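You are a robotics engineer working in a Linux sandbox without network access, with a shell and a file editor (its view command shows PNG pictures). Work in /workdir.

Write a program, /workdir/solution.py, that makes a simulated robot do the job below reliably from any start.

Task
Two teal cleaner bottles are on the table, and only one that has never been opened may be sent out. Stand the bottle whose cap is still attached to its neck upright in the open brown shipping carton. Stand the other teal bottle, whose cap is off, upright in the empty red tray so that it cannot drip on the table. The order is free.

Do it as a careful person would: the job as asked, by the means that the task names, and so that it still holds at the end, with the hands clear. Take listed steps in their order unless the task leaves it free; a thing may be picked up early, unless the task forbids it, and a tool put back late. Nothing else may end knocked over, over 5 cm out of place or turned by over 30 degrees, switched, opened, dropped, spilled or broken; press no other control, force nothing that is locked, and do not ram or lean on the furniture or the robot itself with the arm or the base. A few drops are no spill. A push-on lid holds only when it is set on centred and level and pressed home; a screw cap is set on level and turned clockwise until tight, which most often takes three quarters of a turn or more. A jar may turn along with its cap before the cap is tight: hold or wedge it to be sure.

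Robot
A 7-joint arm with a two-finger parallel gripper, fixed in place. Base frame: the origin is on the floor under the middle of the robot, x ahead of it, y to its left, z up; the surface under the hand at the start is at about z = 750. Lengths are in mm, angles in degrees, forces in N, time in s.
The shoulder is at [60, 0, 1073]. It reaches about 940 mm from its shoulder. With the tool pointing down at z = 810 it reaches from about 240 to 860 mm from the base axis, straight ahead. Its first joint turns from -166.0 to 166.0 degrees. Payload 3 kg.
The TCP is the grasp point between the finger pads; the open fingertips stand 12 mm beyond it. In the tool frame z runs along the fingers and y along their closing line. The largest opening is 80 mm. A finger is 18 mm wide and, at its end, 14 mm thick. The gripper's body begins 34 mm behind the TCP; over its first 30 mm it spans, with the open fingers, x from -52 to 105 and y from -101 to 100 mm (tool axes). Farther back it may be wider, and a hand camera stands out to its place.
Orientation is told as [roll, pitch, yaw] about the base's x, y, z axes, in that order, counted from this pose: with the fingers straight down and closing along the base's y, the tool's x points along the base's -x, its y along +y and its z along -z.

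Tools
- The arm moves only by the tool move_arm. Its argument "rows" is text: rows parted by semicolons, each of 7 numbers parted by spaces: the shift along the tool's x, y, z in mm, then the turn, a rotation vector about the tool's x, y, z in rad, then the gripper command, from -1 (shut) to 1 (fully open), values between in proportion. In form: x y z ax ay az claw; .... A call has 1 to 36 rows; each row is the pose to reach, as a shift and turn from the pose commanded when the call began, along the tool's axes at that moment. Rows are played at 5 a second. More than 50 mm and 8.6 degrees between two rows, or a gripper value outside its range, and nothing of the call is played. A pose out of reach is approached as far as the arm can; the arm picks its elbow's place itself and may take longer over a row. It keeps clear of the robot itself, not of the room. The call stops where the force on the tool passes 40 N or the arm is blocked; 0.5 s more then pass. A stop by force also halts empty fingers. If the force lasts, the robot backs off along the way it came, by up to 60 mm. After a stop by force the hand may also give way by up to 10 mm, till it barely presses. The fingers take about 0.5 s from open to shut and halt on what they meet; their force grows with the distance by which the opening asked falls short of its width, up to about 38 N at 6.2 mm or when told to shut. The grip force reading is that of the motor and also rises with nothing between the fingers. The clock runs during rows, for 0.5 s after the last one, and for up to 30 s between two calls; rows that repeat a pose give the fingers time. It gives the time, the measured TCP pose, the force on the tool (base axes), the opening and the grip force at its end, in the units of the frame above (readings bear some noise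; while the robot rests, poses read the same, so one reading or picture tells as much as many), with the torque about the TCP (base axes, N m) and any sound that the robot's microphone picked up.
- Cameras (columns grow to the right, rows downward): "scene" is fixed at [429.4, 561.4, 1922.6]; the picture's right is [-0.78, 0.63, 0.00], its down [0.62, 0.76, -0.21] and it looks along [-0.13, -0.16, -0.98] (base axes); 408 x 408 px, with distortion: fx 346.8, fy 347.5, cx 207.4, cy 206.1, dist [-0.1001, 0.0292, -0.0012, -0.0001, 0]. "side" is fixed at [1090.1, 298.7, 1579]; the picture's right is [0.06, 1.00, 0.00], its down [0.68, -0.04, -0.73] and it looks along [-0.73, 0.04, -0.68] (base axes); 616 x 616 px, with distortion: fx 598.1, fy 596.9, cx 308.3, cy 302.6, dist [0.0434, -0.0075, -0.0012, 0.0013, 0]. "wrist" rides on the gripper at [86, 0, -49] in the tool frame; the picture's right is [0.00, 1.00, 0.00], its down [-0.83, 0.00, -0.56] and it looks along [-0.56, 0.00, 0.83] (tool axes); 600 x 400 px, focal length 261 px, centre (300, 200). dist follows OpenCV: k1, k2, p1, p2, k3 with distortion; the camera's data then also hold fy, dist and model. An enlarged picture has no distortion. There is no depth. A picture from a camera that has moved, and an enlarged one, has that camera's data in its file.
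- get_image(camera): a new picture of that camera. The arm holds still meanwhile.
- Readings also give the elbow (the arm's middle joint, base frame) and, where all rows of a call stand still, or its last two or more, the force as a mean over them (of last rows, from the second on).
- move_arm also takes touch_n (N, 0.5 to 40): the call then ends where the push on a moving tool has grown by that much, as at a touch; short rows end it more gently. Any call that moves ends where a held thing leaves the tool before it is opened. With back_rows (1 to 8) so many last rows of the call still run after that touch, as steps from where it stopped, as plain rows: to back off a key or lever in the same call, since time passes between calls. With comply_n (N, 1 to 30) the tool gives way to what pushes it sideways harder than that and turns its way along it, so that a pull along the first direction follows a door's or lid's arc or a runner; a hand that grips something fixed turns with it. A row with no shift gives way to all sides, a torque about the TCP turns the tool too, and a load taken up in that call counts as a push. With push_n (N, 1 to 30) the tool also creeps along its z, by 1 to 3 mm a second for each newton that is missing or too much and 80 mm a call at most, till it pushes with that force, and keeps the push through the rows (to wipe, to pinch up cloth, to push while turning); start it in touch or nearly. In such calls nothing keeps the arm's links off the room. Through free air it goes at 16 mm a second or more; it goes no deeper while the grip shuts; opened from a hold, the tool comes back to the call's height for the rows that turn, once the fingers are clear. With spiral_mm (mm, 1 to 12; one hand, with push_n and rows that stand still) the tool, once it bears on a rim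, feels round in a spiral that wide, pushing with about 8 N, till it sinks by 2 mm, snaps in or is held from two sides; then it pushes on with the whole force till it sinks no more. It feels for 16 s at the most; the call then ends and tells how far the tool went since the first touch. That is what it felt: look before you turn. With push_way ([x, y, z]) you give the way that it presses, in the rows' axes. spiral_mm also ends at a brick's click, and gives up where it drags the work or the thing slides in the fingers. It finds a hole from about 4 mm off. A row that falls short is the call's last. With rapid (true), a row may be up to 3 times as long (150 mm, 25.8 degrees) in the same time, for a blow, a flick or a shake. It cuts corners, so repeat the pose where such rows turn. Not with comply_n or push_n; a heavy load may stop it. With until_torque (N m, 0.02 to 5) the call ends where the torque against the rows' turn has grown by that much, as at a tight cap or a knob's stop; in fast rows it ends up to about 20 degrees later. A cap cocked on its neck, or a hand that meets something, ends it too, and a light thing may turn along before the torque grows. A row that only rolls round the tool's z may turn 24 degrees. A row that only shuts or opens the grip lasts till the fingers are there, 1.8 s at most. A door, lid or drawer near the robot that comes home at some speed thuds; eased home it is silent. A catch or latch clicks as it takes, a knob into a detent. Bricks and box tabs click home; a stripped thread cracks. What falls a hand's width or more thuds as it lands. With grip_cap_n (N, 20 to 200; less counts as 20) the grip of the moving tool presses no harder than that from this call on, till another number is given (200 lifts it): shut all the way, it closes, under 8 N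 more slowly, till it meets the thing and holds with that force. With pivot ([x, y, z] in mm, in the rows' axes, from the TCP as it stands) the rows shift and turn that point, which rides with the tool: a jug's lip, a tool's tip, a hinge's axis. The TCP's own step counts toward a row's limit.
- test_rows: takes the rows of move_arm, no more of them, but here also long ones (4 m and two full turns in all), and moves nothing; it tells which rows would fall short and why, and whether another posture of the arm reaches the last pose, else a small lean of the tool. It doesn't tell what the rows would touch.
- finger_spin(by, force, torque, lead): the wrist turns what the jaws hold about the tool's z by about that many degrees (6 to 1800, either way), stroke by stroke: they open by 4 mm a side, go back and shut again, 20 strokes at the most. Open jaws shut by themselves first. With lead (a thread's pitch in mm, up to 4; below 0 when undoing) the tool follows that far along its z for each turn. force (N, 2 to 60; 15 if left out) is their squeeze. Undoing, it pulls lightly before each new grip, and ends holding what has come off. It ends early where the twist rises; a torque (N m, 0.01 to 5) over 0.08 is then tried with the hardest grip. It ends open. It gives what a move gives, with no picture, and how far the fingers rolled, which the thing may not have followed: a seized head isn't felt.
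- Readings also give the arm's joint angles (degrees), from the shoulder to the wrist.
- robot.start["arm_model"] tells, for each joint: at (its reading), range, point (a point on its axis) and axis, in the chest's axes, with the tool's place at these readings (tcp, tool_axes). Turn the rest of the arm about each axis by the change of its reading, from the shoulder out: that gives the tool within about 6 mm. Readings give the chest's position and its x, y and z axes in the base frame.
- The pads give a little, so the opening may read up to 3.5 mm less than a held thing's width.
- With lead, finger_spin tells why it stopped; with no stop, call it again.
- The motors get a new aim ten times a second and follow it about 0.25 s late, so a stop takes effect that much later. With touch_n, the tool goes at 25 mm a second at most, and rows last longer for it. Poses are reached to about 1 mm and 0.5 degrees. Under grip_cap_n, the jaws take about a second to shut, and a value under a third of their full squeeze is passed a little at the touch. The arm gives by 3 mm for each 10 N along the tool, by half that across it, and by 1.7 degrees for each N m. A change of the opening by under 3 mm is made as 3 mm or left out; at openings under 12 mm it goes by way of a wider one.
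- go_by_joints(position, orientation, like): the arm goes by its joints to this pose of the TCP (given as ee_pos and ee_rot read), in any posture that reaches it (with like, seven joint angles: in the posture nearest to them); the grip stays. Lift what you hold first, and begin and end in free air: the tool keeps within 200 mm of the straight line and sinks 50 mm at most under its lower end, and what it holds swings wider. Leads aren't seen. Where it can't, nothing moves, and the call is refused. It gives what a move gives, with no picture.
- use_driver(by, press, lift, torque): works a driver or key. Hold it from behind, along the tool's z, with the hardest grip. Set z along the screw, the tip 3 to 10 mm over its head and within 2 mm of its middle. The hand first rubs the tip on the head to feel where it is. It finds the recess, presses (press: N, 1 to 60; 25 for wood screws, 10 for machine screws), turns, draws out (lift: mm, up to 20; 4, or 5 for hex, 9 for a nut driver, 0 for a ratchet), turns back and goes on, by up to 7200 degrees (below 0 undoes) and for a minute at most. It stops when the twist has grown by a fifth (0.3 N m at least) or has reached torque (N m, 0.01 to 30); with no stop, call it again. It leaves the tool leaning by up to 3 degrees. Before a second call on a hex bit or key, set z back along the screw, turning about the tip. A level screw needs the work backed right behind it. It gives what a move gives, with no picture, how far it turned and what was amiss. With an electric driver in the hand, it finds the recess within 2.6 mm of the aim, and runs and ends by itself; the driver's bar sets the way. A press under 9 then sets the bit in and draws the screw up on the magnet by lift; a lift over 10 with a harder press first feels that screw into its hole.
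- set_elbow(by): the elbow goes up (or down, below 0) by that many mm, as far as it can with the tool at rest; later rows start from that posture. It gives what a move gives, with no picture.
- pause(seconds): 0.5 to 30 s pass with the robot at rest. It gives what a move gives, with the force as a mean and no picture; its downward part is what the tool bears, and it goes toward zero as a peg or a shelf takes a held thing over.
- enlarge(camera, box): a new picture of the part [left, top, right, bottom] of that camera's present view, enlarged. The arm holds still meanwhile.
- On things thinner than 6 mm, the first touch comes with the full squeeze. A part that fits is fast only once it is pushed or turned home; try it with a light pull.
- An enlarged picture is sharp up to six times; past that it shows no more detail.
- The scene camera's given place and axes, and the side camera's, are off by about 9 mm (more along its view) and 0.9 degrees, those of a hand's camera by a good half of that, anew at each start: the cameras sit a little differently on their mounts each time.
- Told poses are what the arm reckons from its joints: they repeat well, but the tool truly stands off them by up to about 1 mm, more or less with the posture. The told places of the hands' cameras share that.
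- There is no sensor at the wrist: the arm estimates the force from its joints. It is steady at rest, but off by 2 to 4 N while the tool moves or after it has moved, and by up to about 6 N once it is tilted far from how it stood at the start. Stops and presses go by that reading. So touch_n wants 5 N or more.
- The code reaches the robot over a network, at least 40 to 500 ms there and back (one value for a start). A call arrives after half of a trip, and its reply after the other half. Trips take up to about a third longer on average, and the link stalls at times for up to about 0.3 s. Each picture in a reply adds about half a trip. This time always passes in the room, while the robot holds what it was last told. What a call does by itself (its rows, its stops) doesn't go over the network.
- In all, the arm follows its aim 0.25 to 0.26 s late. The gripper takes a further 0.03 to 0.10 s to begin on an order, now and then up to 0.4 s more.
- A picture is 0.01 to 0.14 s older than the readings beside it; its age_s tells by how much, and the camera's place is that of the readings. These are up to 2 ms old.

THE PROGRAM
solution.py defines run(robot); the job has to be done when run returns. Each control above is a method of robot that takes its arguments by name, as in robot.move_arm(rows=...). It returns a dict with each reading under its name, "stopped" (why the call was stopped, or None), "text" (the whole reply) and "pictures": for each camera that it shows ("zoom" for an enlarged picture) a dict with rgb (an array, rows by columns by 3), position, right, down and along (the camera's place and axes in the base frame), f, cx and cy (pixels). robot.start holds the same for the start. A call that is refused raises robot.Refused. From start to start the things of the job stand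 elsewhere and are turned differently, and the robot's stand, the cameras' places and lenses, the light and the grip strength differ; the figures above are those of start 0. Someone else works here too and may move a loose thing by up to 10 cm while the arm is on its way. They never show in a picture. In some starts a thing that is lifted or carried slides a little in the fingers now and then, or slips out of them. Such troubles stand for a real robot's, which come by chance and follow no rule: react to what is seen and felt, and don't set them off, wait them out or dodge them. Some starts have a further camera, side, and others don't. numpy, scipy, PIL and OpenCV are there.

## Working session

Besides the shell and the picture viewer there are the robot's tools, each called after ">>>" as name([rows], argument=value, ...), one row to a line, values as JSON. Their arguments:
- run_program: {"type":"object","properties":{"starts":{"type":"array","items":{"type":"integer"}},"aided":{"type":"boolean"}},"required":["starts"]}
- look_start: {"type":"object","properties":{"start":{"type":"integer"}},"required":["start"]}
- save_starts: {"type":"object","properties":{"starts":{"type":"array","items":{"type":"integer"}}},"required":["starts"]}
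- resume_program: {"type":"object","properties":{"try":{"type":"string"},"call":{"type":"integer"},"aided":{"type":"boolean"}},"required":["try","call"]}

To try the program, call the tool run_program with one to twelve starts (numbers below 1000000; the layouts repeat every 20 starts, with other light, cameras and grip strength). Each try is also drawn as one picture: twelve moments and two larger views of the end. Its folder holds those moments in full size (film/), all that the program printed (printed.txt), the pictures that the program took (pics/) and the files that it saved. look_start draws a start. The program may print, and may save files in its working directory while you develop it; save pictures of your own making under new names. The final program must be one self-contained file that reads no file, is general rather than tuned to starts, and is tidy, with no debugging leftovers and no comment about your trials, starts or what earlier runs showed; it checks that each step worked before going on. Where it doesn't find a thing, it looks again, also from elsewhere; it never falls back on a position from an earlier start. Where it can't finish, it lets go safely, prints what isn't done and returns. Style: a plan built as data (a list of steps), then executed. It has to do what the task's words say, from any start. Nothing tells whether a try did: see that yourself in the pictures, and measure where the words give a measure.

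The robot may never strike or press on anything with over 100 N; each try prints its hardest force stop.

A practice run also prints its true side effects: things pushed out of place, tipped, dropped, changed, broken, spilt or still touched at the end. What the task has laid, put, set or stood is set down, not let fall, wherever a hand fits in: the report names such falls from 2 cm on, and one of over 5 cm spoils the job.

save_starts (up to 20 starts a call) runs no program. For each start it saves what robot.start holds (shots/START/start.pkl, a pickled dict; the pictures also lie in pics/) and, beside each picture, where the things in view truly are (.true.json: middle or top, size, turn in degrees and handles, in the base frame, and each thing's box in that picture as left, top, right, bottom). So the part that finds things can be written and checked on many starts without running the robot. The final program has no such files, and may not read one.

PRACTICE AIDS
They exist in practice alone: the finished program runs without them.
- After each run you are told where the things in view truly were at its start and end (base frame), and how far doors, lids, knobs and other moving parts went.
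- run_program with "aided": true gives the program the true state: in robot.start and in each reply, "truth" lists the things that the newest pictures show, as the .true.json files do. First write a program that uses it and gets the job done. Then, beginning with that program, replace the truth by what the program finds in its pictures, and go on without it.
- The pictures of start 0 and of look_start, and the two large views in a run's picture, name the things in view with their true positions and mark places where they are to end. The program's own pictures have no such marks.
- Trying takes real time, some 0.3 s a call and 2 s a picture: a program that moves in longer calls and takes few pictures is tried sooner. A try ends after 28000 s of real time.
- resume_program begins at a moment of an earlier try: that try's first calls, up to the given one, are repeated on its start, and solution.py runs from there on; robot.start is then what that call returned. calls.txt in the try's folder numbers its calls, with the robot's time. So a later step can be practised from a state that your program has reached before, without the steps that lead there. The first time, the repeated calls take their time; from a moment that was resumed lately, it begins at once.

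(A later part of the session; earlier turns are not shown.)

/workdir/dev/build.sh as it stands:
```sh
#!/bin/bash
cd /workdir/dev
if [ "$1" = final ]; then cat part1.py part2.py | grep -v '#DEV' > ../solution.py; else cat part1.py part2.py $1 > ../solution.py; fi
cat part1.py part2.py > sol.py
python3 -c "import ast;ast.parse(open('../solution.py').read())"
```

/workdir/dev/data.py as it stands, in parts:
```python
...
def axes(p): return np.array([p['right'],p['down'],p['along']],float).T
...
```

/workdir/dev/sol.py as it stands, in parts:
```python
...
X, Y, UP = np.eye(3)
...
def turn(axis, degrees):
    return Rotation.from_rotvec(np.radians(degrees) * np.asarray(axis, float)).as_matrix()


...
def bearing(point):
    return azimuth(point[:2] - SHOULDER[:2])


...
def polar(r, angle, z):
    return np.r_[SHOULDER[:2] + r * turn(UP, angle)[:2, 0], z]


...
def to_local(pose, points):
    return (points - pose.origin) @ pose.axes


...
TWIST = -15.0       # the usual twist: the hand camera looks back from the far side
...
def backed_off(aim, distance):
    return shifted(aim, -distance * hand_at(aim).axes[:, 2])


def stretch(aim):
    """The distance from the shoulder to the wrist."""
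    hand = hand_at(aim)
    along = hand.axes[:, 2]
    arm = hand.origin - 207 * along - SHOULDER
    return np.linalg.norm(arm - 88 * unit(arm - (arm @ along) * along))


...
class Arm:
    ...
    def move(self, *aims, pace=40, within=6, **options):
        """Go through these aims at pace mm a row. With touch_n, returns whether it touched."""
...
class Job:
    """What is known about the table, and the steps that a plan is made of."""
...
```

```bash
cd /workdir; cut -c1-220 runs/038_start3/log.txt | sed -n 1,260p
```

```text
== survey []
   1.5 [378.6, 370.8, 1130.1, -229.3, 0.0] F [1.5, 1.1, 0.0] w 79.9 4  
   7.3 [215.4, 459.9, 1202.5, -99.8, 20.6] F [-0.3, 0.8, -1.1] w 79.9 26  
   11.6 [107.2, 518.1, 1250.1, -15.2, 34.0] F [-0.5, -2.0, -1.2] w 79.9 18  
   13.9 [323.5, 449.4, 1248.9, -14.7, 34.1] F [0.9, -1.9, 0.1] w 79.9 7  
   16.2 [487.1, 295.7, 1250.8, -15.0, 33.8] F [0.6, 0.6, -0.6] w 79.9 7  
mount [-1.125   0.5    -4.      0.0375] 0.97495466
capped bottle [313.2 412.4 750. ] -29 0.0 match 1.42 shade 1.01
open bottle [344.  586.4 750. ] -55 0.0 match 1.69 shade 0.17
== locate ['capped bottle', 'brown carton']
   22.3 [562.0, 173.1, 1200.2, -15.1, 22.1] F [0.2, 1.3, -0.1] w 79.9 5  
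brown carton [603. 189.  33.] [1.   0.57 0.98]
   25.2 [292.0, 379.0, 1199.3, -14.8, 21.7] F [-0.1, 0.6, -0.3] w 79.9 10  
capped bottle [313.6 413.6 750. ] -33 0.0 match 1.32 shade 0.99
open bottle [344.  587.2 750. ] -60 0.0 match 1.35 shade 0.17
== grasp ['capped bottle', 'brown carton']
   27.4 [314.2, 413.2, 1049.5, -14.9, -0.0] F [0.8, -0.5, -0.7] w 79.9 5  
capped bottle [313.6 412.8 750. ] -35 0.0 match 1.33 shade 1.07
   29.5 [313.8, 412.8, 985.5, -14.9, 0.1] F [-1.0, 0.9, -0.6] w 79.9 6  
   31.3 [313.6, 412.7, 985.4, -14.9, 0.1] F [-1.1, 0.9, -0.9] w 38.6 4  
== lift ['capped bottle', 'brown carton']
   34.2 [313.7, 412.7, 1058.8, -15.0, -0.0] F [-1.0, -0.6, -1.8] w 38.6 11  
held [1.4 2.4 1. ] 0.4 1.15
brown carton [601. 188.  35.] [0.19 0.26 0.89]
== carry ['capped bottle', 'brown carton']
   36.4 [404.9, 372.6, 1063.8, -15.1, -0.2] F [-0.4, 2.7, -0.3] w 0.0 11 stopped in row 6: the held thing left the tool; the commanded pose is  ['heard: thud']
!! the bottle slipped out of the fingers
   38.6 [404.7, 372.6, 1063.7, -15.1, -0.1] F [-0.3, 2.4, -0.2] w 15.9 6  
   40.5 [404.8, 372.7, 1123.9, -15.1, -0.3] F [1.3, -1.4, -0.1] w 15.9 6  
   41.9 [404.8, 372.7, 1123.7, -15.1, -0.3] F [1.2, -1.3, -0.1] w 79.9 2  
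== locate ['capped bottle', 'brown carton']
   44.3 [565.5, 175.4, 1200.4, -15.2, 22.2] F [1.2, 0.3, -0.2] w 79.9 8  
brown carton [603. 189.  33.] [1.   0.58 0.98]
   46.8 [373.6, 344.4, 1200.9, -14.7, 22.1] F [-0.2, 0.1, -1.4] w 79.9 8  
capped bottle [406.3 372.9 750. ] -33 0.0 match 0.11 shade 1.00
capped bottle [351.2 576.8 750. ] 104 0.0 match 0.86 shade 0.25
capped bottle [351.2 576.8 750. ] -76 0.0 match 0.86 shade 0.25
capped bottle [438.  405.6 750. ] -71 0.0 match 0.64 shade 0.93
capped bottle [426.8 420.  750. ] 107 0.0 match 0.62 shade 0.87
capped bottle [356.8 556.  750. ] 102 0.0 match 0.59 shade 0.63
capped bottle [375.6 514.8 750. ] 108 0.0 match 0.47 shade 0.86
capped bottle [495.6 480.  750. ] 119 0.0 match 0.46 shade 0.56
   49.4 [216.7, 497.2, 1250.2, -15.0, 33.9] F [1.0, -2.6, -0.5] w 79.9 7  
   51.8 [411.2, 382.4, 1249.0, -15.1, 33.8] F [1.2, 0.0, 0.3] w 79.9 7  
   54.1 [541.1, 200.5, 1250.1, -14.9, 34.0] F [0.3, 0.4, -1.1] w 79.9 7  
capped bottle [344.8 584.8 750. ] 120 0.0 match 0.87 shade 0.39
capped bottle [344.8 584.8 750. ] 120 0.0 match 0.87 shade 0.39
capped bottle [344.8 584.8 750. ] 120 0.0 match 0.87 shade 0.39
capped bottle [434.  440.4 750. ] -48 0.0 match 0.61 shade 0.78
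fallen? [377. 532. 866.] 30 120 0.88
fallen? [501. 505. 796.] 87 47 1.12
fallen? [501. 505. 796.] 87 47 1.12
fallen? [335. 633. 829.] 64 -65 0.7
fallen? [369. 529. 847.] 50 117 0.62
fallen? [508. 519. 780.] 60 45 0.96
fallen? [354. 525. 866.] 29 99 0.91
fallen? [345. 623. 828.] 56 -68 0.7
!! the capped bottle has fallen over
== stand_up ['capped bottle', 'brown carton']
   59.1 [481.4, 481.6, 1200.4, -15.0, 23.8] F [0.7, -2.2, 0.2] w 79.9 9  
fallen grip [575. 583. 806.  -2.   0.] 5.0 692
   61.3 [523.6, 523.8, 1129.7, -1.8, 0.0] F [0.3, 0.6, 0.3] w 79.9 6  
   63.1 [574.5, 583.8, 956.3, -2.5, -0.3] F [0.8, -0.3, 0.4] w 79.9 6  
fallen [500. 507. 794.] 83 46 1.36
fallen grip [575. 584. 811.  -3.   0.] 5.0 692
   64.9 [575.7, 583.1, 881.7, -2.3, 0.2] F [0.2, 2.1, 2.1] w 79.9 3  
fallen [500. 507. 793.] 82 46 1.25
fallen grip [575. 583. 810.  -3.   0.] 5.0 692
   66.9 [575.6, 583.4, 881.1, -2.3, 0.2] F [-0.1, 1.6, 2.1] w 14.9 3  
   69.6 [575.1, 583.4, 840.6, -2.8, 0.3] F [1.3, 0.4, -0.6] w 14.9 10  
   71.0 [574.0, 583.6, 840.8, -2.8, -0.1] F [2.2, 0.2, -0.5] w 53.7 3  
   73.4 [575.9, 583.2, 810.2, -2.7, 0.3] F [0.9, 0.6, 0.1] w 53.7 8  
   75.0 [575.5, 582.9, 810.3, -2.7, 0.3] F [0.0, 0.3, 0.4] w 38.6 4  
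   76.3 [575.5, 582.9, 810.3, -2.7, 0.3] F [0.6, 0.6, 0.4] w 38.6 3  
loose 21.5
   79.7 [511.7, 519.1, 941.4, -3.2, -0.0] F [-1.3, 1.8, -0.2] w 36.5 30 stopped in row 14: the held thing left the tool; the commanded pose is ['heard: thud']
!! the arm stopped: stopped in row 14: the held thing left the tool; the commanded pose is now the measured one
   81.8 [511.9, 519.2, 941.8, -3.2, -0.0] F [-1.3, 2.1, -0.1] w 52.4 6  
   83.6 [512.0, 518.7, 1001.3, -3.1, -0.0] F [0.2, 0.9, 0.2] w 52.4 6  
   84.9 [512.0, 518.7, 1001.4, -3.1, -0.0] F [0.3, 1.0, 0.2] w 79.9 2  
== locate ['capped bottle', 'brown carton']
   86.5 [511.7, 518.1, 1129.9, -3.1, 0.2] F [1.0, 0.3, 0.4] w 79.9 5  
   89.3 [565.8, 176.5, 1200.6, -15.2, 21.8] F [0.5, 1.6, -0.4] w 79.9 10  
brown carton [602. 189.  33.] [1.   0.6  0.98]
   91.8 [388.3, 384.2, 1199.3, -15.0, 22.0] F [0.8, -1.1, 0.3] w 79.9 8  
capped bottle [415.8 422.9 750. ] -47 0.0 match 0.71 shade 0.79
capped bottle [351.2 574.8 750. ] -52 0.0 match 0.76 shade 0.14
capped bottle [416.8 422.8 750. ] -56 0.0 match 0.71 shade 0.77
capped bottle [416.8 422.8 750. ] -56 0.0 match 0.71 shade 0.77
capped bottle [361.6 546.4 750. ] 107 0.0 match 0.59 shade 0.94
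capped bottle [378.8 526.4 750. ] 29 0.0 match 0.54 shade 0.89
capped bottle [484.8 480.4 750. ] 132 0.0 match 0.45 shade 0.79
capped bottle [504.4 510.  750. ] -165 0.0 match 0.42 shade 0.40
   94.3 [200.2, 500.3, 1251.3, -15.0, 34.1] F [0.7, -1.9, -0.8] w 79.9 7  
   96.8 [399.1, 395.2, 1250.4, -14.7, 34.0] F [2.4, 0.1, -1.1] w 79.9 7  
   99.1 [533.0, 215.0, 1250.3, -15.0, 34.0] F [0.6, -1.0, -1.3] w 79.9 7  
capped bottle [343.2 586.  750. ] 120 0.0 match 0.94 shade 0.42
capped bottle [343.2 586.  750. ] -60 0.0 match 0.94 shade 0.42
capped bottle [415.6 417.6 750. ] 134 0.0 match 0.36 shade 0.92
fallen? [476. 479. 789.] 89 47 1.19
fallen? [318. 644. 800.] 72 -60 0.74
fallen? [352. 524. 868.] 29 97 0.92
fallen? [325. 658. 841.] 81 -67 0.72
fallen? [297. 625. 832.] 48 -50 0.75
fallen? [299. 625. 835.] 76 -47 0.87
fallen? [342. 628. 852.] 48 -72 0.53
fallen? [327. 621. 843.] 50 -60 0.45
!! the capped bottle has fallen over
== stand_up ['capped bottle', 'brown carton']
   103.6 [467.9, 468.9, 1199.9, -15.2, 22.2] F [-0.2, 0.7, -1.1] w 79.9 8  
fallen grip [550. 558. 794.  -2.   0.] 5.0 659
   105.7 [521.8, 525.4, 1129.2, -1.5, -0.3] F [0.1, 0.4, 0.3] w 79.9 6  
   107.6 [550.5, 558.3, 944.2, -1.6, 0.0] F [-0.7, 0.9, -2.8] w 79.9 6  
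fallen [475. 480. 788.] 87 47 1.34
fallen grip [549. 559. 798.  -2.   0.] 5.0 658
   109.2 [548.5, 557.9, 867.7, -1.7, 0.1] F [-0.2, -1.7, 0.9] w 79.9 3  
fallen [475. 480. 788.] 87 47 1.3
fallen grip [549. 559. 797.  -2.   0.] 5.0 658
   111.2 [548.4, 558.0, 868.0, -1.7, 0.1] F [-0.2, -1.6, 1.0] w 14.9 3  
   113.8 [548.8, 558.6, 828.3, -1.7, 0.1] F [-0.7, 0.0, -0.2] w 14.9 10  
   115.3 [548.8, 559.0, 827.6, -1.7, 0.1] F [-0.9, 0.3, -0.7] w 53.7 3  
   117.5 [548.8, 558.4, 797.7, -1.7, 0.1] F [-0.4, 0.1, 1.9] w 53.7 8  
   119.2 [548.9, 558.3, 798.0, -1.7, -0.2] F [-0.4, -0.3, 1.2] w 38.3 4  
   120.4 [548.9, 558.3, 798.0, -1.7, -0.2] F [-0.3, -0.4, 1.2] w 38.6 3  
loose 21.3
   122.0 [535.6, 544.1, 855.0, -1.6, 0.2] F [0.6, 0.2, 0.2] w 35.6 31 stopped in row 6: the held thing left the tool; the commanded pose is  
!! the arm stopped: stopped in row 6: the held thing left the tool; the commanded pose is now the measured one
   123.9 [535.4, 544.2, 855.1, -1.7, 0.1] F [0.3, 0.3, 0.2] w 51.6 6  
   125.7 [535.1, 543.6, 914.8, -1.6, 0.1] F [0.8, -1.1, 0.0] w 51.6 6  
   127.0 [535.1, 543.7, 914.8, -1.7, 0.1] F [0.9, -1.1, 0.1] w 79.7 2  
== locate ['capped bottle', 'brown carton']
   129.0 [520.8, 526.7, 1130.6, -1.6, 0.1] F [-0.5, -0.2, -0.5] w 79.7 7  
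   131.9 [565.0, 175.4, 1199.4, -14.8, 22.0] F [0.4, 0.0, -0.9] w 79.7 11  
brown carton [602. 189.  33.] [1.   0.59 0.97]
   134.4 [365.9, 358.9, 1199.8, -15.3, 22.2] F [0.8, -0.6, -1.5] w 79.7 8  
capped bottle [405.1 409.9 750. ] -45 0.0 match 0.61 shade 0.86
capped bottle [351.2 575.6 750. ] 112 0.0 match 0.79 shade 0.20
capped bottle [351.2 575.6 750. ] 112 0.0 match 0.79 shade 0.20
capped bottle [351.2 575.6 750. ] 112 0.0 match 0.79 shade 0.20
capped bottle [407.6 407.2 750. ] -53 0.0 match 0.60 shade 0.87
capped bottle [372.8 520.4 750. ] 56 0.0 match 0.55 shade 0.87
capped bottle [496.  499.6 750. ] -164 0.0 match 0.46 shade nan
capped bottle [472.4 465.6 750. ] -28 0.0 match 0.44 shade 0.65
   136.9 [198.8, 500.8, 1249.6, -14.8, 33.6] F [1.0, -1.7, 0.6] w 79.7 7  
   139.2 [397.9, 395.2, 1249.4, -15.3, 34.4] F [-0.7, -0.8, -0.9] w 79.7 7  
   141.5 [533.8, 215.2, 1250.8, -15.0, 33.7] F [-0.6, 0.1, 0.2] w 79.7 7  
capped bottle [344.  585.6 750. ] 120 0.0 match 0.92 shade 0.38
capped bottle [344.  585.6 750. ] 120 0.0 match 0.92 shade 0.38
capped bottle [412.4 413.6 750. ] 122 0.0 match 0.39 shade 0.90
fallen? [473. 476. 787.] 90 47 1.19
fallen? [317. 646. 807.] 75 -60 0.76
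fallen? [473. 476. 787.] 90 47 1.19
fallen? [325. 653. 804.] 78 -67 0.79
fallen? [300. 624. 830.] 73 -47 0.9
fallen? [343. 626. 855.] 49 -73 0.54
fallen? [352. 523. 867.] 30 96 0.87
fallen? [321. 620. 861.] 49 -60 0.49
!! the capped bottle has fallen over
== locate ['open bottle', 'red tray']
   147.7 [79.0, 639.0, 1197.2, -15.1, 29.3] F [1.0, -0.1, -0.6] w 79.7 17  
red tray [ 80. 754.  47.] [1.   0.61 0.97]
   150.2 [327.5, 551.5, 1199.4, -14.9, 21.9] F [1.0, -0.7, -0.8] w 79.7 8  
open bottle [343.6 586.  750. ] -58 0.0 match 1.64 shade 0.04
capped bottle [395.1 381.  750. ] -79 0.0 match 0.42 shade nan
capped bottle [360.8 573.2 750. ] -39 0.0 match 0.71 shade 0.67
capped bottle [384.  493.2 750. ] 90 0.0 match 0.65 shade 0.84
capped bottle [456. 540. 750.] 177 0.0 match 0.35 shade 0.97
capped bottle [480.8 563.6 750. ] 42 0.0 match 0.34 shade 1.35
== grasp ['open bottle', 'red tray']
   152.4 [339.6, 581.5, 1049.9, -15.0, 5.0] F [0.1, -0.8, -1.5] w 79.7 5  
open bottle [343.2 586.  750. ] -60 0.0 match 1.64 shade 0.12
   154.5 [343.8, 586.7, 985.2, -14.9, 5.0] F [0.2, -1.0, -1.5] w 79.7 6  
   156.3 [343.5, 586.8, 985.4, -15.0, 5.3] F [1.9, -0.6, -1.0] w 33.2 4  
== lift ['open bottle', 'red tray']
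   157.9 [343.7, 586.7, 1022.8, -15.0, 5.3] F [0.2, -0.6, -0.5] w 0.0 11 stopped in row 6: the held thing left the tool; the commanded pose is  
!! the bottle slipped out of the fingers
   159.9 [343.8, 586.7, 1023.1, -15.0, 5.3] F [0.2, -0.5, -0.4] w 15.9 6  
   161.8 [340.5, 582.1, 1082.4, -15.1, 5.3] F [-0.5, 0.4, -1.1] w 15.9 6  
   163.2 [340.5, 582.1, 1082.5, -15.1, 5.3] F [-0.4, 0.4, -1.2] w 79.7 2  
== locate ['open bottle', 'red tray']
   164.5 [340.7, 582.6, 1130.1, -15.1, 5.0] F [1.8, 1.2, -0.1] w 79.7 3  
   166.7 [76.5, 639.0, 1199.7, -15.2, 29.7] F [0.4, -2.0, -1.3] w 79.7 8  
red tray [ 80. 754.  48.] [1.   0.61 0.97]
   169.4 [327.3, 550.3, 1199.6, -14.8, 22.1] F [0.4, -1.8, 0.7] w 79.7 8  
open bottle [344.5 585.2 750. ] -55 0.0 match 1.65 shade 0.05
capped bottle [393.9 381.8 750. ] -68 0.0 match 0.44 shade nan
capped bottle [362.  572.8 750. ] 142 0.0 match 0.73 shade 0.67
capped bottle [384.  492.8 750. ] 92 0.0 match 0.66 shade 0.84
capped bottle [448.8 546.4 750. ] 166 0.0 match 0.49 shade 0.93
capped bottle [481.2 562.8 750. ] 49 0.0 match 0.34 shade 1.22
== grasp ['open bottle', 'red tray']
   171.6 [340.3, 580.8, 1049.7, -14.9, 4.9] F [-0.2, 1.7, 1.1] w 79.7 5  
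open bottle [344.1 585.2 750. ] -55 0.0 match 1.62 shade 0.10
   173.7 [343.5, 584.9, 985.2, -15.3, 5.2] F [0.2, -0.6, -0.8] w 79.7 6  
   175.5 [343.6, 584.8, 985.2, -15.3, 5.2] F [0.5, -1.1, -1.0] w 32.9 4  
== lift ['open bottle', 'red tray']
   178.3 [344.7, 585.8, 1058.8, -14.8, 5.2] F [0.8, -0.9, -2.7] w 32.9 11  
held [ 0.6  0.9 -0.6] 0.7 1.03
red tray [ 80. 754.  48.] [0.76 0.66 0.96]
== carry ['open bottle', 'red tray']
   180.9 [264.8, 644.0, 1059.2, -14.9, 4.8] F [0.2, 0.4, -3.8] w 32.9 6  
held [ 0.6  1.5 -0.4] 0.3 1.06
red tray [ 80. 754.  48.] [0.92 0.6  0.95]
   184.5 [80.5, 755.2, 1059.0, -14.8, 4.9] F [-0.1, -0.3, -3.3] w 32.9 12  
held [1.2 1.  0. ] 0.4 0.97
red tray [ 80. 752.  48.] [0.57 0.55 0.91]
== set_down ['open bottle', 'red tray']
   186.3 [80.5, 755.1, 1023.8, -14.8, 4.9] F [0.4, 0.0, -3.5] w 32.9 4  
   189.9 [80.5, 755.2, 989.3, -14.8, 4.8] F [2.3, 0.4, -3.1] w 32.9 17 stopped in row 15: the force on the tool changed by as much as was ask 
== let_go ['open bottle', 'red tray']
   191.6 [80.8, 754.8, 989.4, -14.8, 4.9] F [0.9, 0.2, -1.0] w 40.0 4  
   192.8 [80.8, 754.8, 989.5, -14.8, 4.9] F [0.9, 0.2, -1.0] w 79.9 2  
let go [-1.1 -0.3  4.4] 0.73
   195.0 [79.3, 748.7, 1059.2, -14.9, 4.9] F [0.4, 0.2, 0.2] w 79.9 6  
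== confirm ['open bottle', 'red tray']
   196.4 [78.5, 699.7, 1130.1, -14.9, 4.9] F [-0.6, -0.1, 0.0] w 79.9 4  
   198.3 [76.8, 639.8, 1199.4, -14.8, 29.3] F [1.8, -3.7, -1.6] w 79.9 6  
open bottle [ 79.5 754.2 750. ] -30 0.0 match 1.25 shade 0.29
red tray [ 80. 754.  47.] [0.95 0.59 0.97]
confirm lean 0.0 room 22.8 [ 80. 754. 750.]
```

View /workdir/runs/038_start3/film.png

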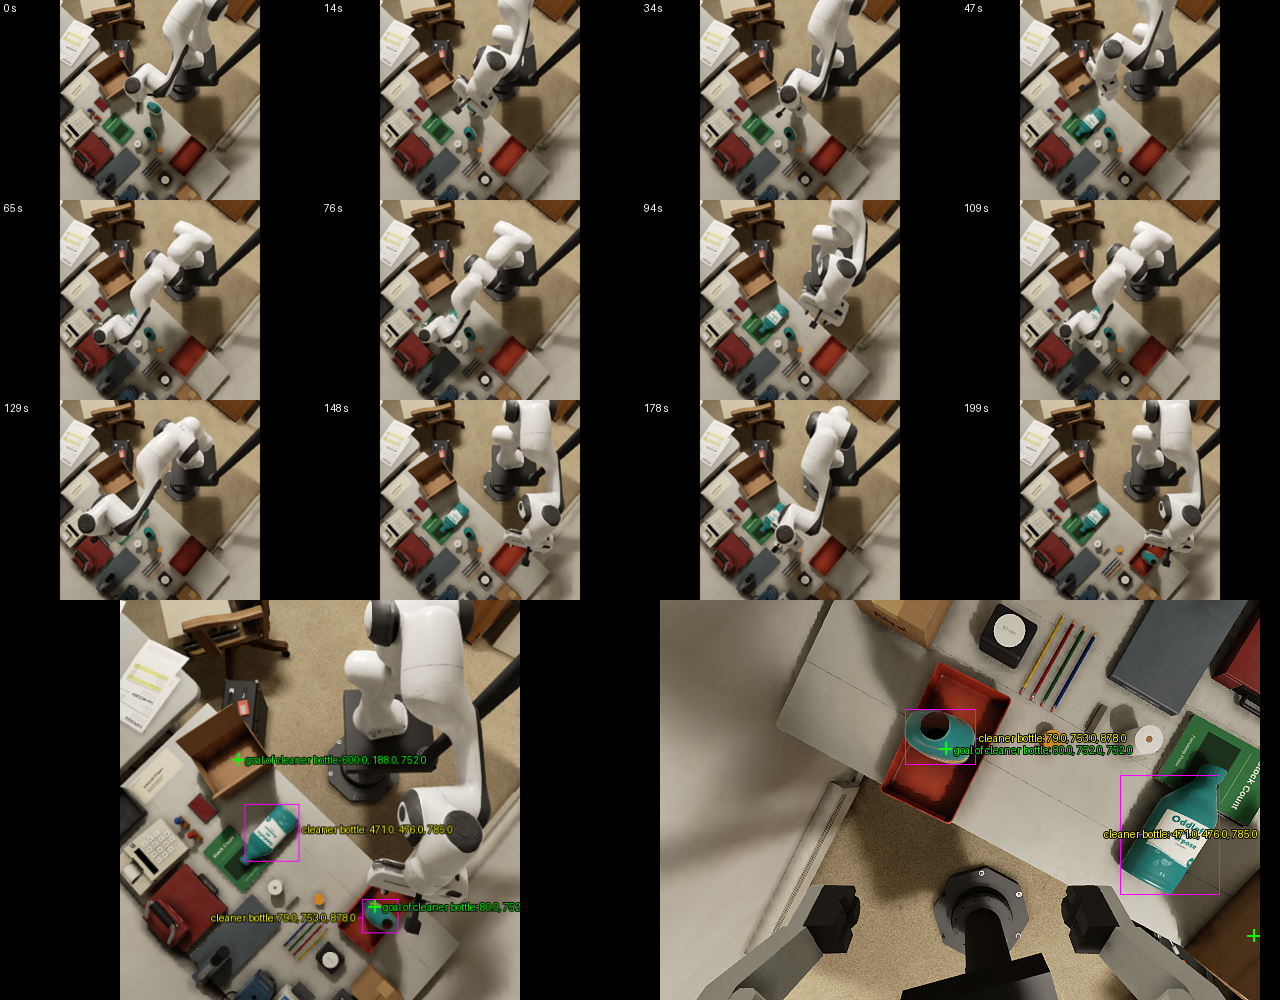

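```bash
cd /workdir/dev; sed -n 10,24p ../runs/038_start3/calls.txt; cat > exp16.py <<'EOF'

def run(robot):
    job = Job(robot); arm = job.arm
    print([j["range"] for j in robot.start["arm_model"]["joints"]] if "joints" in robot.start["arm_model"] else robot.start["arm_model"])
    arm.move(np.r_[polar(560, 45, 1150), TWIST, 0])
    def rows_for(aims):
        hand = arm.pose
        return ";".join(" ".join(f"{v:.4f}" for v in (*to_local(hand, o), *Rotation.from_matrix(hand.axes.T @ a).as_rotvec(), 1)) for o, a in map(hand_at, aims))
    first = True
    for r in (420, 500, 600):
        for rel in (0, -30, -60, -90, 30, 60, 90):
            out = []
            for flip, a0 in ((0, 0), (0, -20), (180, 40), (180, 20)):
                foot = polar(r, 50, 750)
                heading = 50 + rel
                tw = (rel + flip + 350) % 360 - 350
                aims = []
                for lean_ in (88, 66, 44, 22, 0):
                    p = foot + 235 * (turn(UP, heading) @ [np.sin(np.radians(lean_)), 0, np.cos(np.radians(lean_))]) + 30 * np.sin(np.radians(lean_)) * UP
                    aims.append(np.r_[p, tw + 50 - bearing(p), a0 + (88 - lean_) * (-1 if flip else 1)])
                top = np.r_[polar(560, 45, 1150), TWIST, 0]
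                pre = [top + s * (np.r_[top[:3], aims[0][3], 0] - top) for s in (0.33, 0.66, 1)]
                aims = pre + [backed_off(aims[0], 100)] + aims + [backed_off(aims[-1], 40)]
                rep = robot.test_rows(rows=rows_for(aims))
                if first: print(rep); first = False
                print(r, rel, flip, a0, [round(stretch(a)) for a in aims[4::2]], rep["text"][:260].replace("\n", " | "))
EOF
./build.sh exp16.py
```

```text
10 22.4 s get_image
11 25.2 s move_arm
12 25.4 s get_image
13 27.4 s move_arm
14 27.5 s get_image
15 29.5 s move_arm
16 31.3 s move_arm
17 34.2 s move_arm
18 34.3 s get_image
19 36.4 s move_arm
20 38.6 s move_arm
21 40.5 s move_arm
22 41.9 s move_arm
23 44.3 s move_arm
24 44.4 s get_image
```

>>> resume_program(try="038_start3", call=8)

```text
start 3: the program ran to its end; ended at 32 s after 85 calls; force stops 0; side effects: none; picture: runs/039_start3/film.png
truly, at the start (base frame, mm): cleaner bottle middle [313.0, 414.0, 874.0], turned -33.0 degrees; shipping carton top [600.0, 188.0, 752.0], turned 34.0 degrees; cleaner bottle middle [343.0, 586.0, 874.0], turned -58.0 degrees; outgoing post tray top [80.0, 752.0, 752.0], turned -132.0 degrees; lid middle [313.0, 414.0, 989.0], turned -33.0 degrees; shipping carton back flap middle [541.0, 276.0, 891.0], turned to 115.0 degrees (shut 0.0, open 130.0); shipping carton middle [600.0, 187.0, 800.0], turned 34.0 degrees; paper roll middle [438.0, 658.0, 778.0], turned -135.0 degrees; report middle [594.0, 552.0, 760.0], turned -133.0 degrees; report middle [594.0, 552.0, 753.0], turned -135.0 degrees; shipping carton front flap middle [660.0, 99.0, 891.0], turned to 115.0 degrees (shut 0.0, open 130.0); lid middle [283.0, 707.0, 762.0], turned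 -135.0 degrees
truly, at the end (base frame, mm): cleaner bottle middle [313.0, 414.0, 874.0], turned -33.0 degrees; shipping carton top [600.0, 188.0, 752.0], turned 34.0 degrees; cleaner bottle middle [343.0, 586.0, 874.0], turned -58.0 degrees; outgoing post tray top [80.0, 752.0, 752.0], turned -132.0 degrees; lid middle [313.0, 414.0, 989.0], turned -33.0 degrees; shipping carton back flap middle [541.0, 276.0, 891.0], turned to 115.0 degrees (shut 0.0, open 130.0); report middle [594.0, 552.0, 760.0], turned -133.0 degrees; shipping carton front flap middle [660.0, 99.0, 891.0], turned to 115.0 degrees (shut 0.0, open 130.0); shipping carton middle [600.0, 187.0, 800.0], turned 34.0 degrees; report middle [594.0, 552.0, 753.0], turned -135.0 degrees
truly, parts that move: shipping carton back flap turns from 0 (shut) to 130 (open) degrees: 115 at the start, 115 to 115 on the way, 115 at the end; shipping carton front flap turns from 0 (shut) to 130 (open) degrees: 115 at the start, 115 to 115 on the way, 115 at the end
is in reach
600 -90 180 40 [629, 535, 536] would fall short: row 3, 4, 5, 6, 7, 8, 9, 10 (row 3: joint 2, 7 at its end (1 is at the shoulder); short by 0.0 mm and 36.0 degrees; another posture of the arm reaches the last pose)
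600 -90 180 20 [591, 520, 546] would fall short: row 3, 4, 5, 6, 7, 8, 9, 10 (row 3: joint 2, 7 at its end (1 is at the shoulder); short by 0.0 mm and 36.0 degrees; another posture of the arm reaches the last pose)
600 30 0 0 [728, 548, 385] would fall short: row 2, 3, 4, 5, 9, 10 (row 2: joint 2, 7 at its end (1 is at the shoulder); short by 1.0 mm and 56.0 degrees; another posture of the arm reaches the last pose)
600 30 0 -20 [797, 588, 386] would fall short: row 2, 3, 4, 5, 6 (row 2: joint 2, 7 at its end (1 is at the shoulder); short by 1.0 mm and 56.0 degrees; another posture of the arm reaches the last pose)
600 30 180 40 [870, 648, 402] would fall short: row 4, 5, 6, 7 (row 4: the arm is stretched; short by 216.0 mm and 24.0 degrees; another posture of the arm reaches the last pose)
600 30 180 20 [797, 588, 386] would fall short: row 4, 5, 6 (row 4: the arm is stretched; short by 131.0 mm and 9.0 degrees; another posture of the arm reaches the last pose)
600 60 0 0 [662, 528, 448] would fall short: row 2, 3, 4, 5, 6, 7, 8, 9, 10 (row 2: joint 1, 7 at its end (1 is at the shoulder); short by 1.0 mm and 72.0 degrees; another posture of the arm reaches the last pose)
600 60 0 -20 [716, 559, 445] would fall short: row 2, 3, 4, 5, 6, 7, 8, 9, 10 (row 2: joint 1, 7 at its end (1 is at the shoulder); short by 1.0 mm and 72.0 degrees; another posture of the arm reaches the last pose)
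600 60 180 40 [775, 603, 455] would fall short: row 4, 5, 6 (row 4: the arm is stretched; short by 118.0 mm and 14.0 degrees; another posture of the arm reaches the last pose)
600 60 180 20 [716, 559, 445] would fall short: row 4, 5 (row 4: the arm is stretched; short by 27.0 mm and 2.0 degrees; another posture of the arm reaches the last pose)
600 90 0 0 [562, 513, 557] would fall short: row 2, 3, 5, 6, 7, 8, 9, 10 (row 2: joint 7 at its end (1 is at the shoulder); short by 0.0 mm and 87.0 degrees; another posture of the arm reaches the last pose)
600 90 0 -20 [591, 520, 546] would fall short: row 2, 3, 6, 7, 8, 9, 10 (row 2: joint 7 at its end (1 is at the shoulder); short by 0.0 mm and 87.0 degrees; another posture of the arm reaches the last pose)
600 90 180 40 [629, 535, 536] every row is in reach
600 90 180 20 [591, 520, 546] every row is in reach
```

```bash
cd /workdir; sed -e 's/(1 is at the shoulder)//; s/would fall short//; s/another posture of the arm reaches the last pose/AP/' runs/039_start3/printed.txt | cut -c1-400 | head -100
```

```text
{'at': [49.21, -8.01, 0.12, 132.26, 0.01, 55.8, 49.31], 'range': [[-164.0, 164.0], [-99.0, 99.0], [-164.0, 164.0], [6.0, 174.0], [-164.0, 164.0], [-33.0, 179.0], [-209.0, 119.0]], 'point': [[60.0, 0.0, 0.0], [60.0, 0.0, 0.0], [31.2, -33.4, 312.9], [84.5, 28.6, 324.4], [321.6, 304.6, 176.5], [321.6, 304.6, 176.5], [378.9, 371.2, 69.5]], 'axis': [[0.0, 0.0, 1.0], [-0.7572, 0.6532, 0.0], [-0.0911, -0
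{'stopped': None, 'text': ': row 9, 10 (row 9: joint 5 at its end ; short by 74.0 mm and 19.0 degrees; AP)', 'would fall short': 'row 9, 10 (row 9: joint 5 at its end (1 is at the shoulder); short by 74.0 mm and 19.0 degrees; another posture of the arm reaches the last pose)', 'pictures': {}}
420 0 0 0 [572, 379, 216] : row 9, 10 (row 9: joint 5 at its end ; short by 74.0 mm and 19.0 degrees; AP)
420 0 0 -20 [646, 419, 216] every row is in reach
420 0 180 40 [724, 486, 208] : row 4, 5 (row 4: the arm is stretched; short by 72.0 mm and 11.0 degrees; AP)
420 0 180 20 [646, 419, 216] every row is in reach
420 -30 0 0 [552, 369, 209] every row is in reach
420 -30 0 -20 [621, 409, 208] every row is in reach
420 -30 180 40 [696, 471, 224] : row 3, 4, 5, 6, 7, 8, 9, 10 (row 3: joint 7 at its end ; short by 2.0 mm and 85.0 degrees; AP)
420 -30 180 20 [621, 409, 208] : row 3, 4, 5, 6, 7, 8, 9, 10 (row 3: joint 7 at its end ; short by 2.0 mm and 85.0 degrees; AP)
420 -60 0 0 [493, 349, 285] every row is in reach
420 -60 0 -20 [551, 381, 277] every row is in reach
420 -60 180 40 [615, 429, 284] : row 3, 4, 5, 6, 7, 8, 9, 10 (row 3: joint 2, 7 at its end ; short by 1.0 mm and 65.0 degrees; AP)
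420 -60 180 20 [551, 381, 277] : row 3, 4, 5, 6, 7, 8, 9, 10 (row 3: joint 2, 7 at its end ; short by 1.0 mm and 65.0 degrees; no clear posture reaches the last pose from here; it does with the tool turned by [-3.0, 11.0, -10.0] degrees about the base a
420 -90 0 0 [401, 333, 397] every row is in reach
420 -90 0 -20 [439, 343, 382] every row is in reach
420 -90 180 40 [488, 365, 368] : row 3, 4, 5, 6, 7, 8, 9 (row 3: joint 7 at its end ; short by 0.0 mm and 43.0 degrees; AP)
420 -90 180 20 [439, 343, 382] : row 3, 4, 5, 6, 7, 8, 9 (row 3: joint 7 at its end ; short by 0.0 mm and 43.0 degrees; AP)
420 30 0 0 [552, 369, 209] : row 2, 3, 9 (row 2: joint 7 at its end ; short by 1.0 mm and 55.0 degrees; AP)
420 30 0 -20 [621, 409, 208] : row 2, 3 (row 2: joint 7 at its end ; short by 1.0 mm and 55.0 degrees; AP)
420 30 180 40 [696, 471, 224] : row 4, 5 (row 4: the arm is stretched; short by 39.0 mm and 5.0 degrees; AP)
420 30 180 20 [621, 409, 208] every row is in reach
420 60 0 0 [493, 349, 285] : row 2, 3, 9, 10 (row 2: joint 2, 7 at its end ; short by 0.0 mm and 68.0 degrees; AP)
420 60 0 -20 [551, 381, 277] : row 2, 3, 9, 10 (row 2: joint 2, 7 at its end ; short by 0.0 mm and 68.0 degrees; AP)
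420 60 180 40 [615, 429, 284] every row is in reach
420 60 180 20 [551, 381, 277] every row is in reach
420 90 0 0 [401, 333, 397] : row 2, 3, 4, 5, 6, 7, 8, 9, 10 (row 2: joint 1, 7 at its end ; short by 2.0 mm and 83.0 degrees; AP)
420 90 0 -20 [439, 343, 382] : row 2, 3, 4, 5, 6, 8, 9, 10 (row 2: joint 1, 7 at its end ; short by 2.0 mm and 83.0 degrees; AP)
420 90 180 40 [488, 365, 368] every row is in reach
420 90 180 20 [439, 343, 382] every row is in reach
500 0 0 0 [652, 458, 296] : row 9, 10 (row 9: joint 5 at its end ; short by 67.0 mm and 17.0 degrees; no clear posture reaches the last pose from here; it does with the tool turned by [0.0, 0.0, 15.0] degrees about the base axes)
500 0 0 -20 [725, 499, 290] : row 4, 5 (row 4: the arm is stretched; short by 49.0 mm and 3.0 degrees; no clear posture reaches the last pose from here; it does with the tool turned by [4.0, 4.0, 14.0] degrees about the base axes)
500 0 180 40 [804, 565, 288] : row 4, 5, 6 (row 4: the arm is stretched; short by 149.0 mm and 23.0 degrees; AP)
500 0 180 20 [725, 499, 290] : row 4, 5, 9, 10 (row 4: the arm is stretched; short by 49.0 mm and 3.0 degrees; AP)
500 -30 0 0 [630, 449, 286] every row is in reach
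500 -30 0 -20 [699, 489, 287] : row 4 (row 4: the arm is stretched; short by 13.0 mm and 1.0 degrees; no clear posture reaches the last pose from here; it does with the tool turned by [8.0, -8.0, 10.0] degrees about the base axes)
500 -30 180 40 [773, 550, 303] : row 3, 4, 5, 6, 7, 8, 9, 10 (row 3: joint 1, 7 at its end ; short by 2.0 mm and 85.0 degrees; AP)
500 -30 180 20 [699, 489, 287] : row 3, 4, 5, 6, 7, 8, 9, 10 (row 3: joint 1, 7 at its end ; short by 2.0 mm and 85.0 degrees; AP)
500 -60 0 0 [567, 429, 355] every row is in reach
500 -60 0 -20 [623, 460, 350] every row is in reach
500 -60 180 40 [685, 506, 359] : row 3, 4, 5, 6, 7, 8, 9, 10 (row 3: joint 7 at its end ; short by 2.0 mm and 63.0 degrees; AP)
500 -60 180 20 [623, 460, 350] : row 3, 4, 5, 6, 7, 8, 9, 10 (row 3: joint 7 at its end ; short by 2.0 mm and 63.0 degrees; no clear posture reaches the last pose from here; it does with the tool turned by [-3.0, 11.0, -10.0] degrees about the base axes
500 -90 0 0 [471, 413, 467] every row is in reach
500 -90 0 -20 [505, 421, 453] every row is in reach
500 -90 180 40 [548, 440, 442] : row 3, 4, 5, 6, 7, 8, 9, 10 (row 3: joint 7 at its end ; short by 0.0 mm and 39.0 degrees; AP)
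500 -90 180 20 [505, 421, 453] : row 3, 4, 5, 6, 7, 8, 9, 10 (row 3: joint 7 at its end ; short by 0.0 mm and 39.0 degrees; no clear posture reaches the last pose from here; it does with the tool turned by [-5.0, 3.0, -14.0] degrees about the base axes)
500 30 0 0 [630, 449, 286] : row 2, 3, 9, 10 (row 2: joint 2, 7 at its end ; short by 0.0 mm and 56.0 degrees; AP)
500 30 0 -20 [699, 489, 287] : row 2, 3, 4 (row 2: joint 2, 7 at its end ; short by 0.0 mm and 56.0 degrees; AP)
500 30 180 40 [773, 550, 303] : row 4, 5, 6 (row 4: the arm is stretched; short by 123.0 mm and 16.0 degrees; AP)
500 30 180 20 [699, 489, 287] : row 4 (row 4: the arm is stretched; short by 13.0 mm and 1.0 degrees; AP)
500 60 0 0 [567, 429, 355] : row 2, 3, 9, 10 (row 2: joint 7 at its end ; short by 0.0 mm and 70.0 degrees; AP)
500 60 0 -20 [623, 460, 350] : row 2, 3, 9, 10 (row 2: joint 7 at its end ; short by 0.0 mm and 70.0 degrees; AP)
500 60 180 40 [685, 506, 359] : row 4 (row 4: the arm is stretched; short by 12.0 mm and 1.0 degrees; AP)
500 60 180 20 [623, 460, 350] every row is in reach
500 90 0 0 [471, 413, 467] : row 2, 3, 7, 8, 9, 10 (row 2: joint 2, 7 at its end ; short by 2.0 mm and 84.0 degrees; AP)
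500 90 0 -20 [505, 421, 453] : row 2, 3, 7, 8, 9, 10 (row 2: joint 2, 7 at its end ; short by 2.0 mm and 84.0 degrees; AP)
500 90 180 40 [548, 440, 442] every row is in reach
500 90 180 20 [505, 421, 453] every row is in reach
600 0 0 0 [751, 558, 396] : row 4, 5, 8, 9, 10 (row 4: the arm is stretched; short by 40.0 mm and 0.0 degrees; no clear posture reaches the last pose from here; it does with the tool turned by [0.0, 0.0, 15.0] degrees about the base axes)
600 0 0 -20 [825, 599, 386] : row 4, 5, 6 (row 4: the arm is stretched; short by 160.0 mm and 8.0 degrees; AP)
600 0 180 40 [903, 664, 388] : row 4, 5, 6, 7 (row 4: the arm is stretched; short by 239.0 mm and 30.0 degrees; AP)
600 0 180 20 [825, 599, 386] : row 4, 5, 6, 9, 10 (row 4: the arm is stretched; short by 160.0 mm and 11.0 degrees; AP)
600 -30 0 0 [728, 548, 385] : row 4, 5 (row 4: the arm is stretched; short by 7.0 mm and 0.0 degrees; AP)
600 -30 0 -20 [797, 588, 386] : row 4, 5, 6 (row 4: the arm is stretched; short by 129.0 mm and 7.0 degrees; AP)
600 -30 180 40 [870, 648, 402] : row 3, 4, 5, 6, 7, 8, 9, 10 (row 3: joint 2, 7 at its end ; short by 2.0 mm and 82.0 degrees; AP)
600 -30 180 20 [797, 588, 386] : row 3, 4, 5, 6, 7, 8, 9, 10 (row 3: joint 2, 7 at its end ; short by 2.0 mm and 82.0 degrees; AP)
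600 -60 0 0 [662, 528, 448] every row is in reach
600 -60 0 -20 [716, 559, 445] : row 4, 5 (row 4: the arm is stretched; short by 24.0 mm and 2.0 degrees; AP)
600 -60 180 40 [775, 603, 455] : row 3, 4, 5, 6, 7, 8, 9, 10 (row 3: joint 2, 7 at its end ; short by 0.0 mm and 60.0 degrees; AP)
600 -60 180 20 [716, 559, 445] : row 3, 4, 5, 6, 7, 8, 9, 10 (row 3: joint 2, 7 at its end ; short by 0.0 mm and 60.0 degrees; no clear posture reaches the last pose from here; it does with the tool turned by [-6.0, 1.0, -14.0] degrees about the base ax
600 -90 0 0 [562, 513, 557] every row is in reach
600 -90 0 -20 [591, 520, 546] every row is in reach
600 -90 180 40 [629, 535, 536] : row 3, 4, 5, 6, 7, 8, 9, 10 (row 3: joint 2, 7 at its end ; short by 0.0 mm and 36.0 degrees; AP)
600 -90 180 20 [591, 520, 546] : row 3, 4, 5, 6, 7, 8, 9, 10 (row 3: joint 2, 7 at its end ; short by 0.0 mm and 36.0 degrees; AP)
600 30 0 0 [728, 548, 385] : row 2, 3, 4, 5, 9, 10 (row 2: joint 2, 7 at its end ; short by 1.0 mm and 56.0 degrees; AP)
600 30 0 -20 [797, 588, 386] : row 2, 3, 4, 5, 6 (row 2: joint 2, 7 at its end ; short by 1.0 mm and 56.0 degrees; AP)
600 30 180 40 [870, 648, 402] : row 4, 5, 6, 7 (row 4: the arm is stretched; short by 216.0 mm and 24.0 degrees; AP)
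600 30 180 20 [797, 588, 386] : row 4, 5, 6 (row 4: the arm is stretched; short by 131.0 mm and 9.0 degrees; AP)
600 60 0 0 [662, 528, 448] : row 2, 3, 4, 5, 6, 7, 8, 9, 10 (row 2: joint 1, 7 at its end ; short by 1.0 mm and 72.0 degrees; AP)
600 60 0 -20 [716, 559, 445] : row 2, 3, 4, 5, 6, 7, 8, 9, 10 (row 2: joint 1, 7 at its end ; short by 1.0 mm and 72.0 degrees; AP)
600 60 180 40 [775, 603, 455] : row 4, 5, 6 (row 4: the arm is stretched; short by 118.0 mm and 14.0 degrees; AP)
600 60 180 20 [716, 559, 445] : row 4, 5 (row 4: the arm is stretched; short by 27.0 mm and 2.0 degrees; AP)
600 90 0 0 [562, 513, 557] : row 2, 3, 5, 6, 7, 8, 9, 10 (row 2: joint 7 at its end ; short by 0.0 mm and 87.0 degrees; AP)
600 90 0 -20 [591, 520, 546] : row 2, 3, 6, 7, 8, 9, 10 (row 2: joint 7 at its end ; short by 0.0 mm and 87.0 degrees; AP)
600 90 180 40 [629, 535, 536] every row is in reach
600 90 180 20 [591, 520, 546] every row is in reach
```

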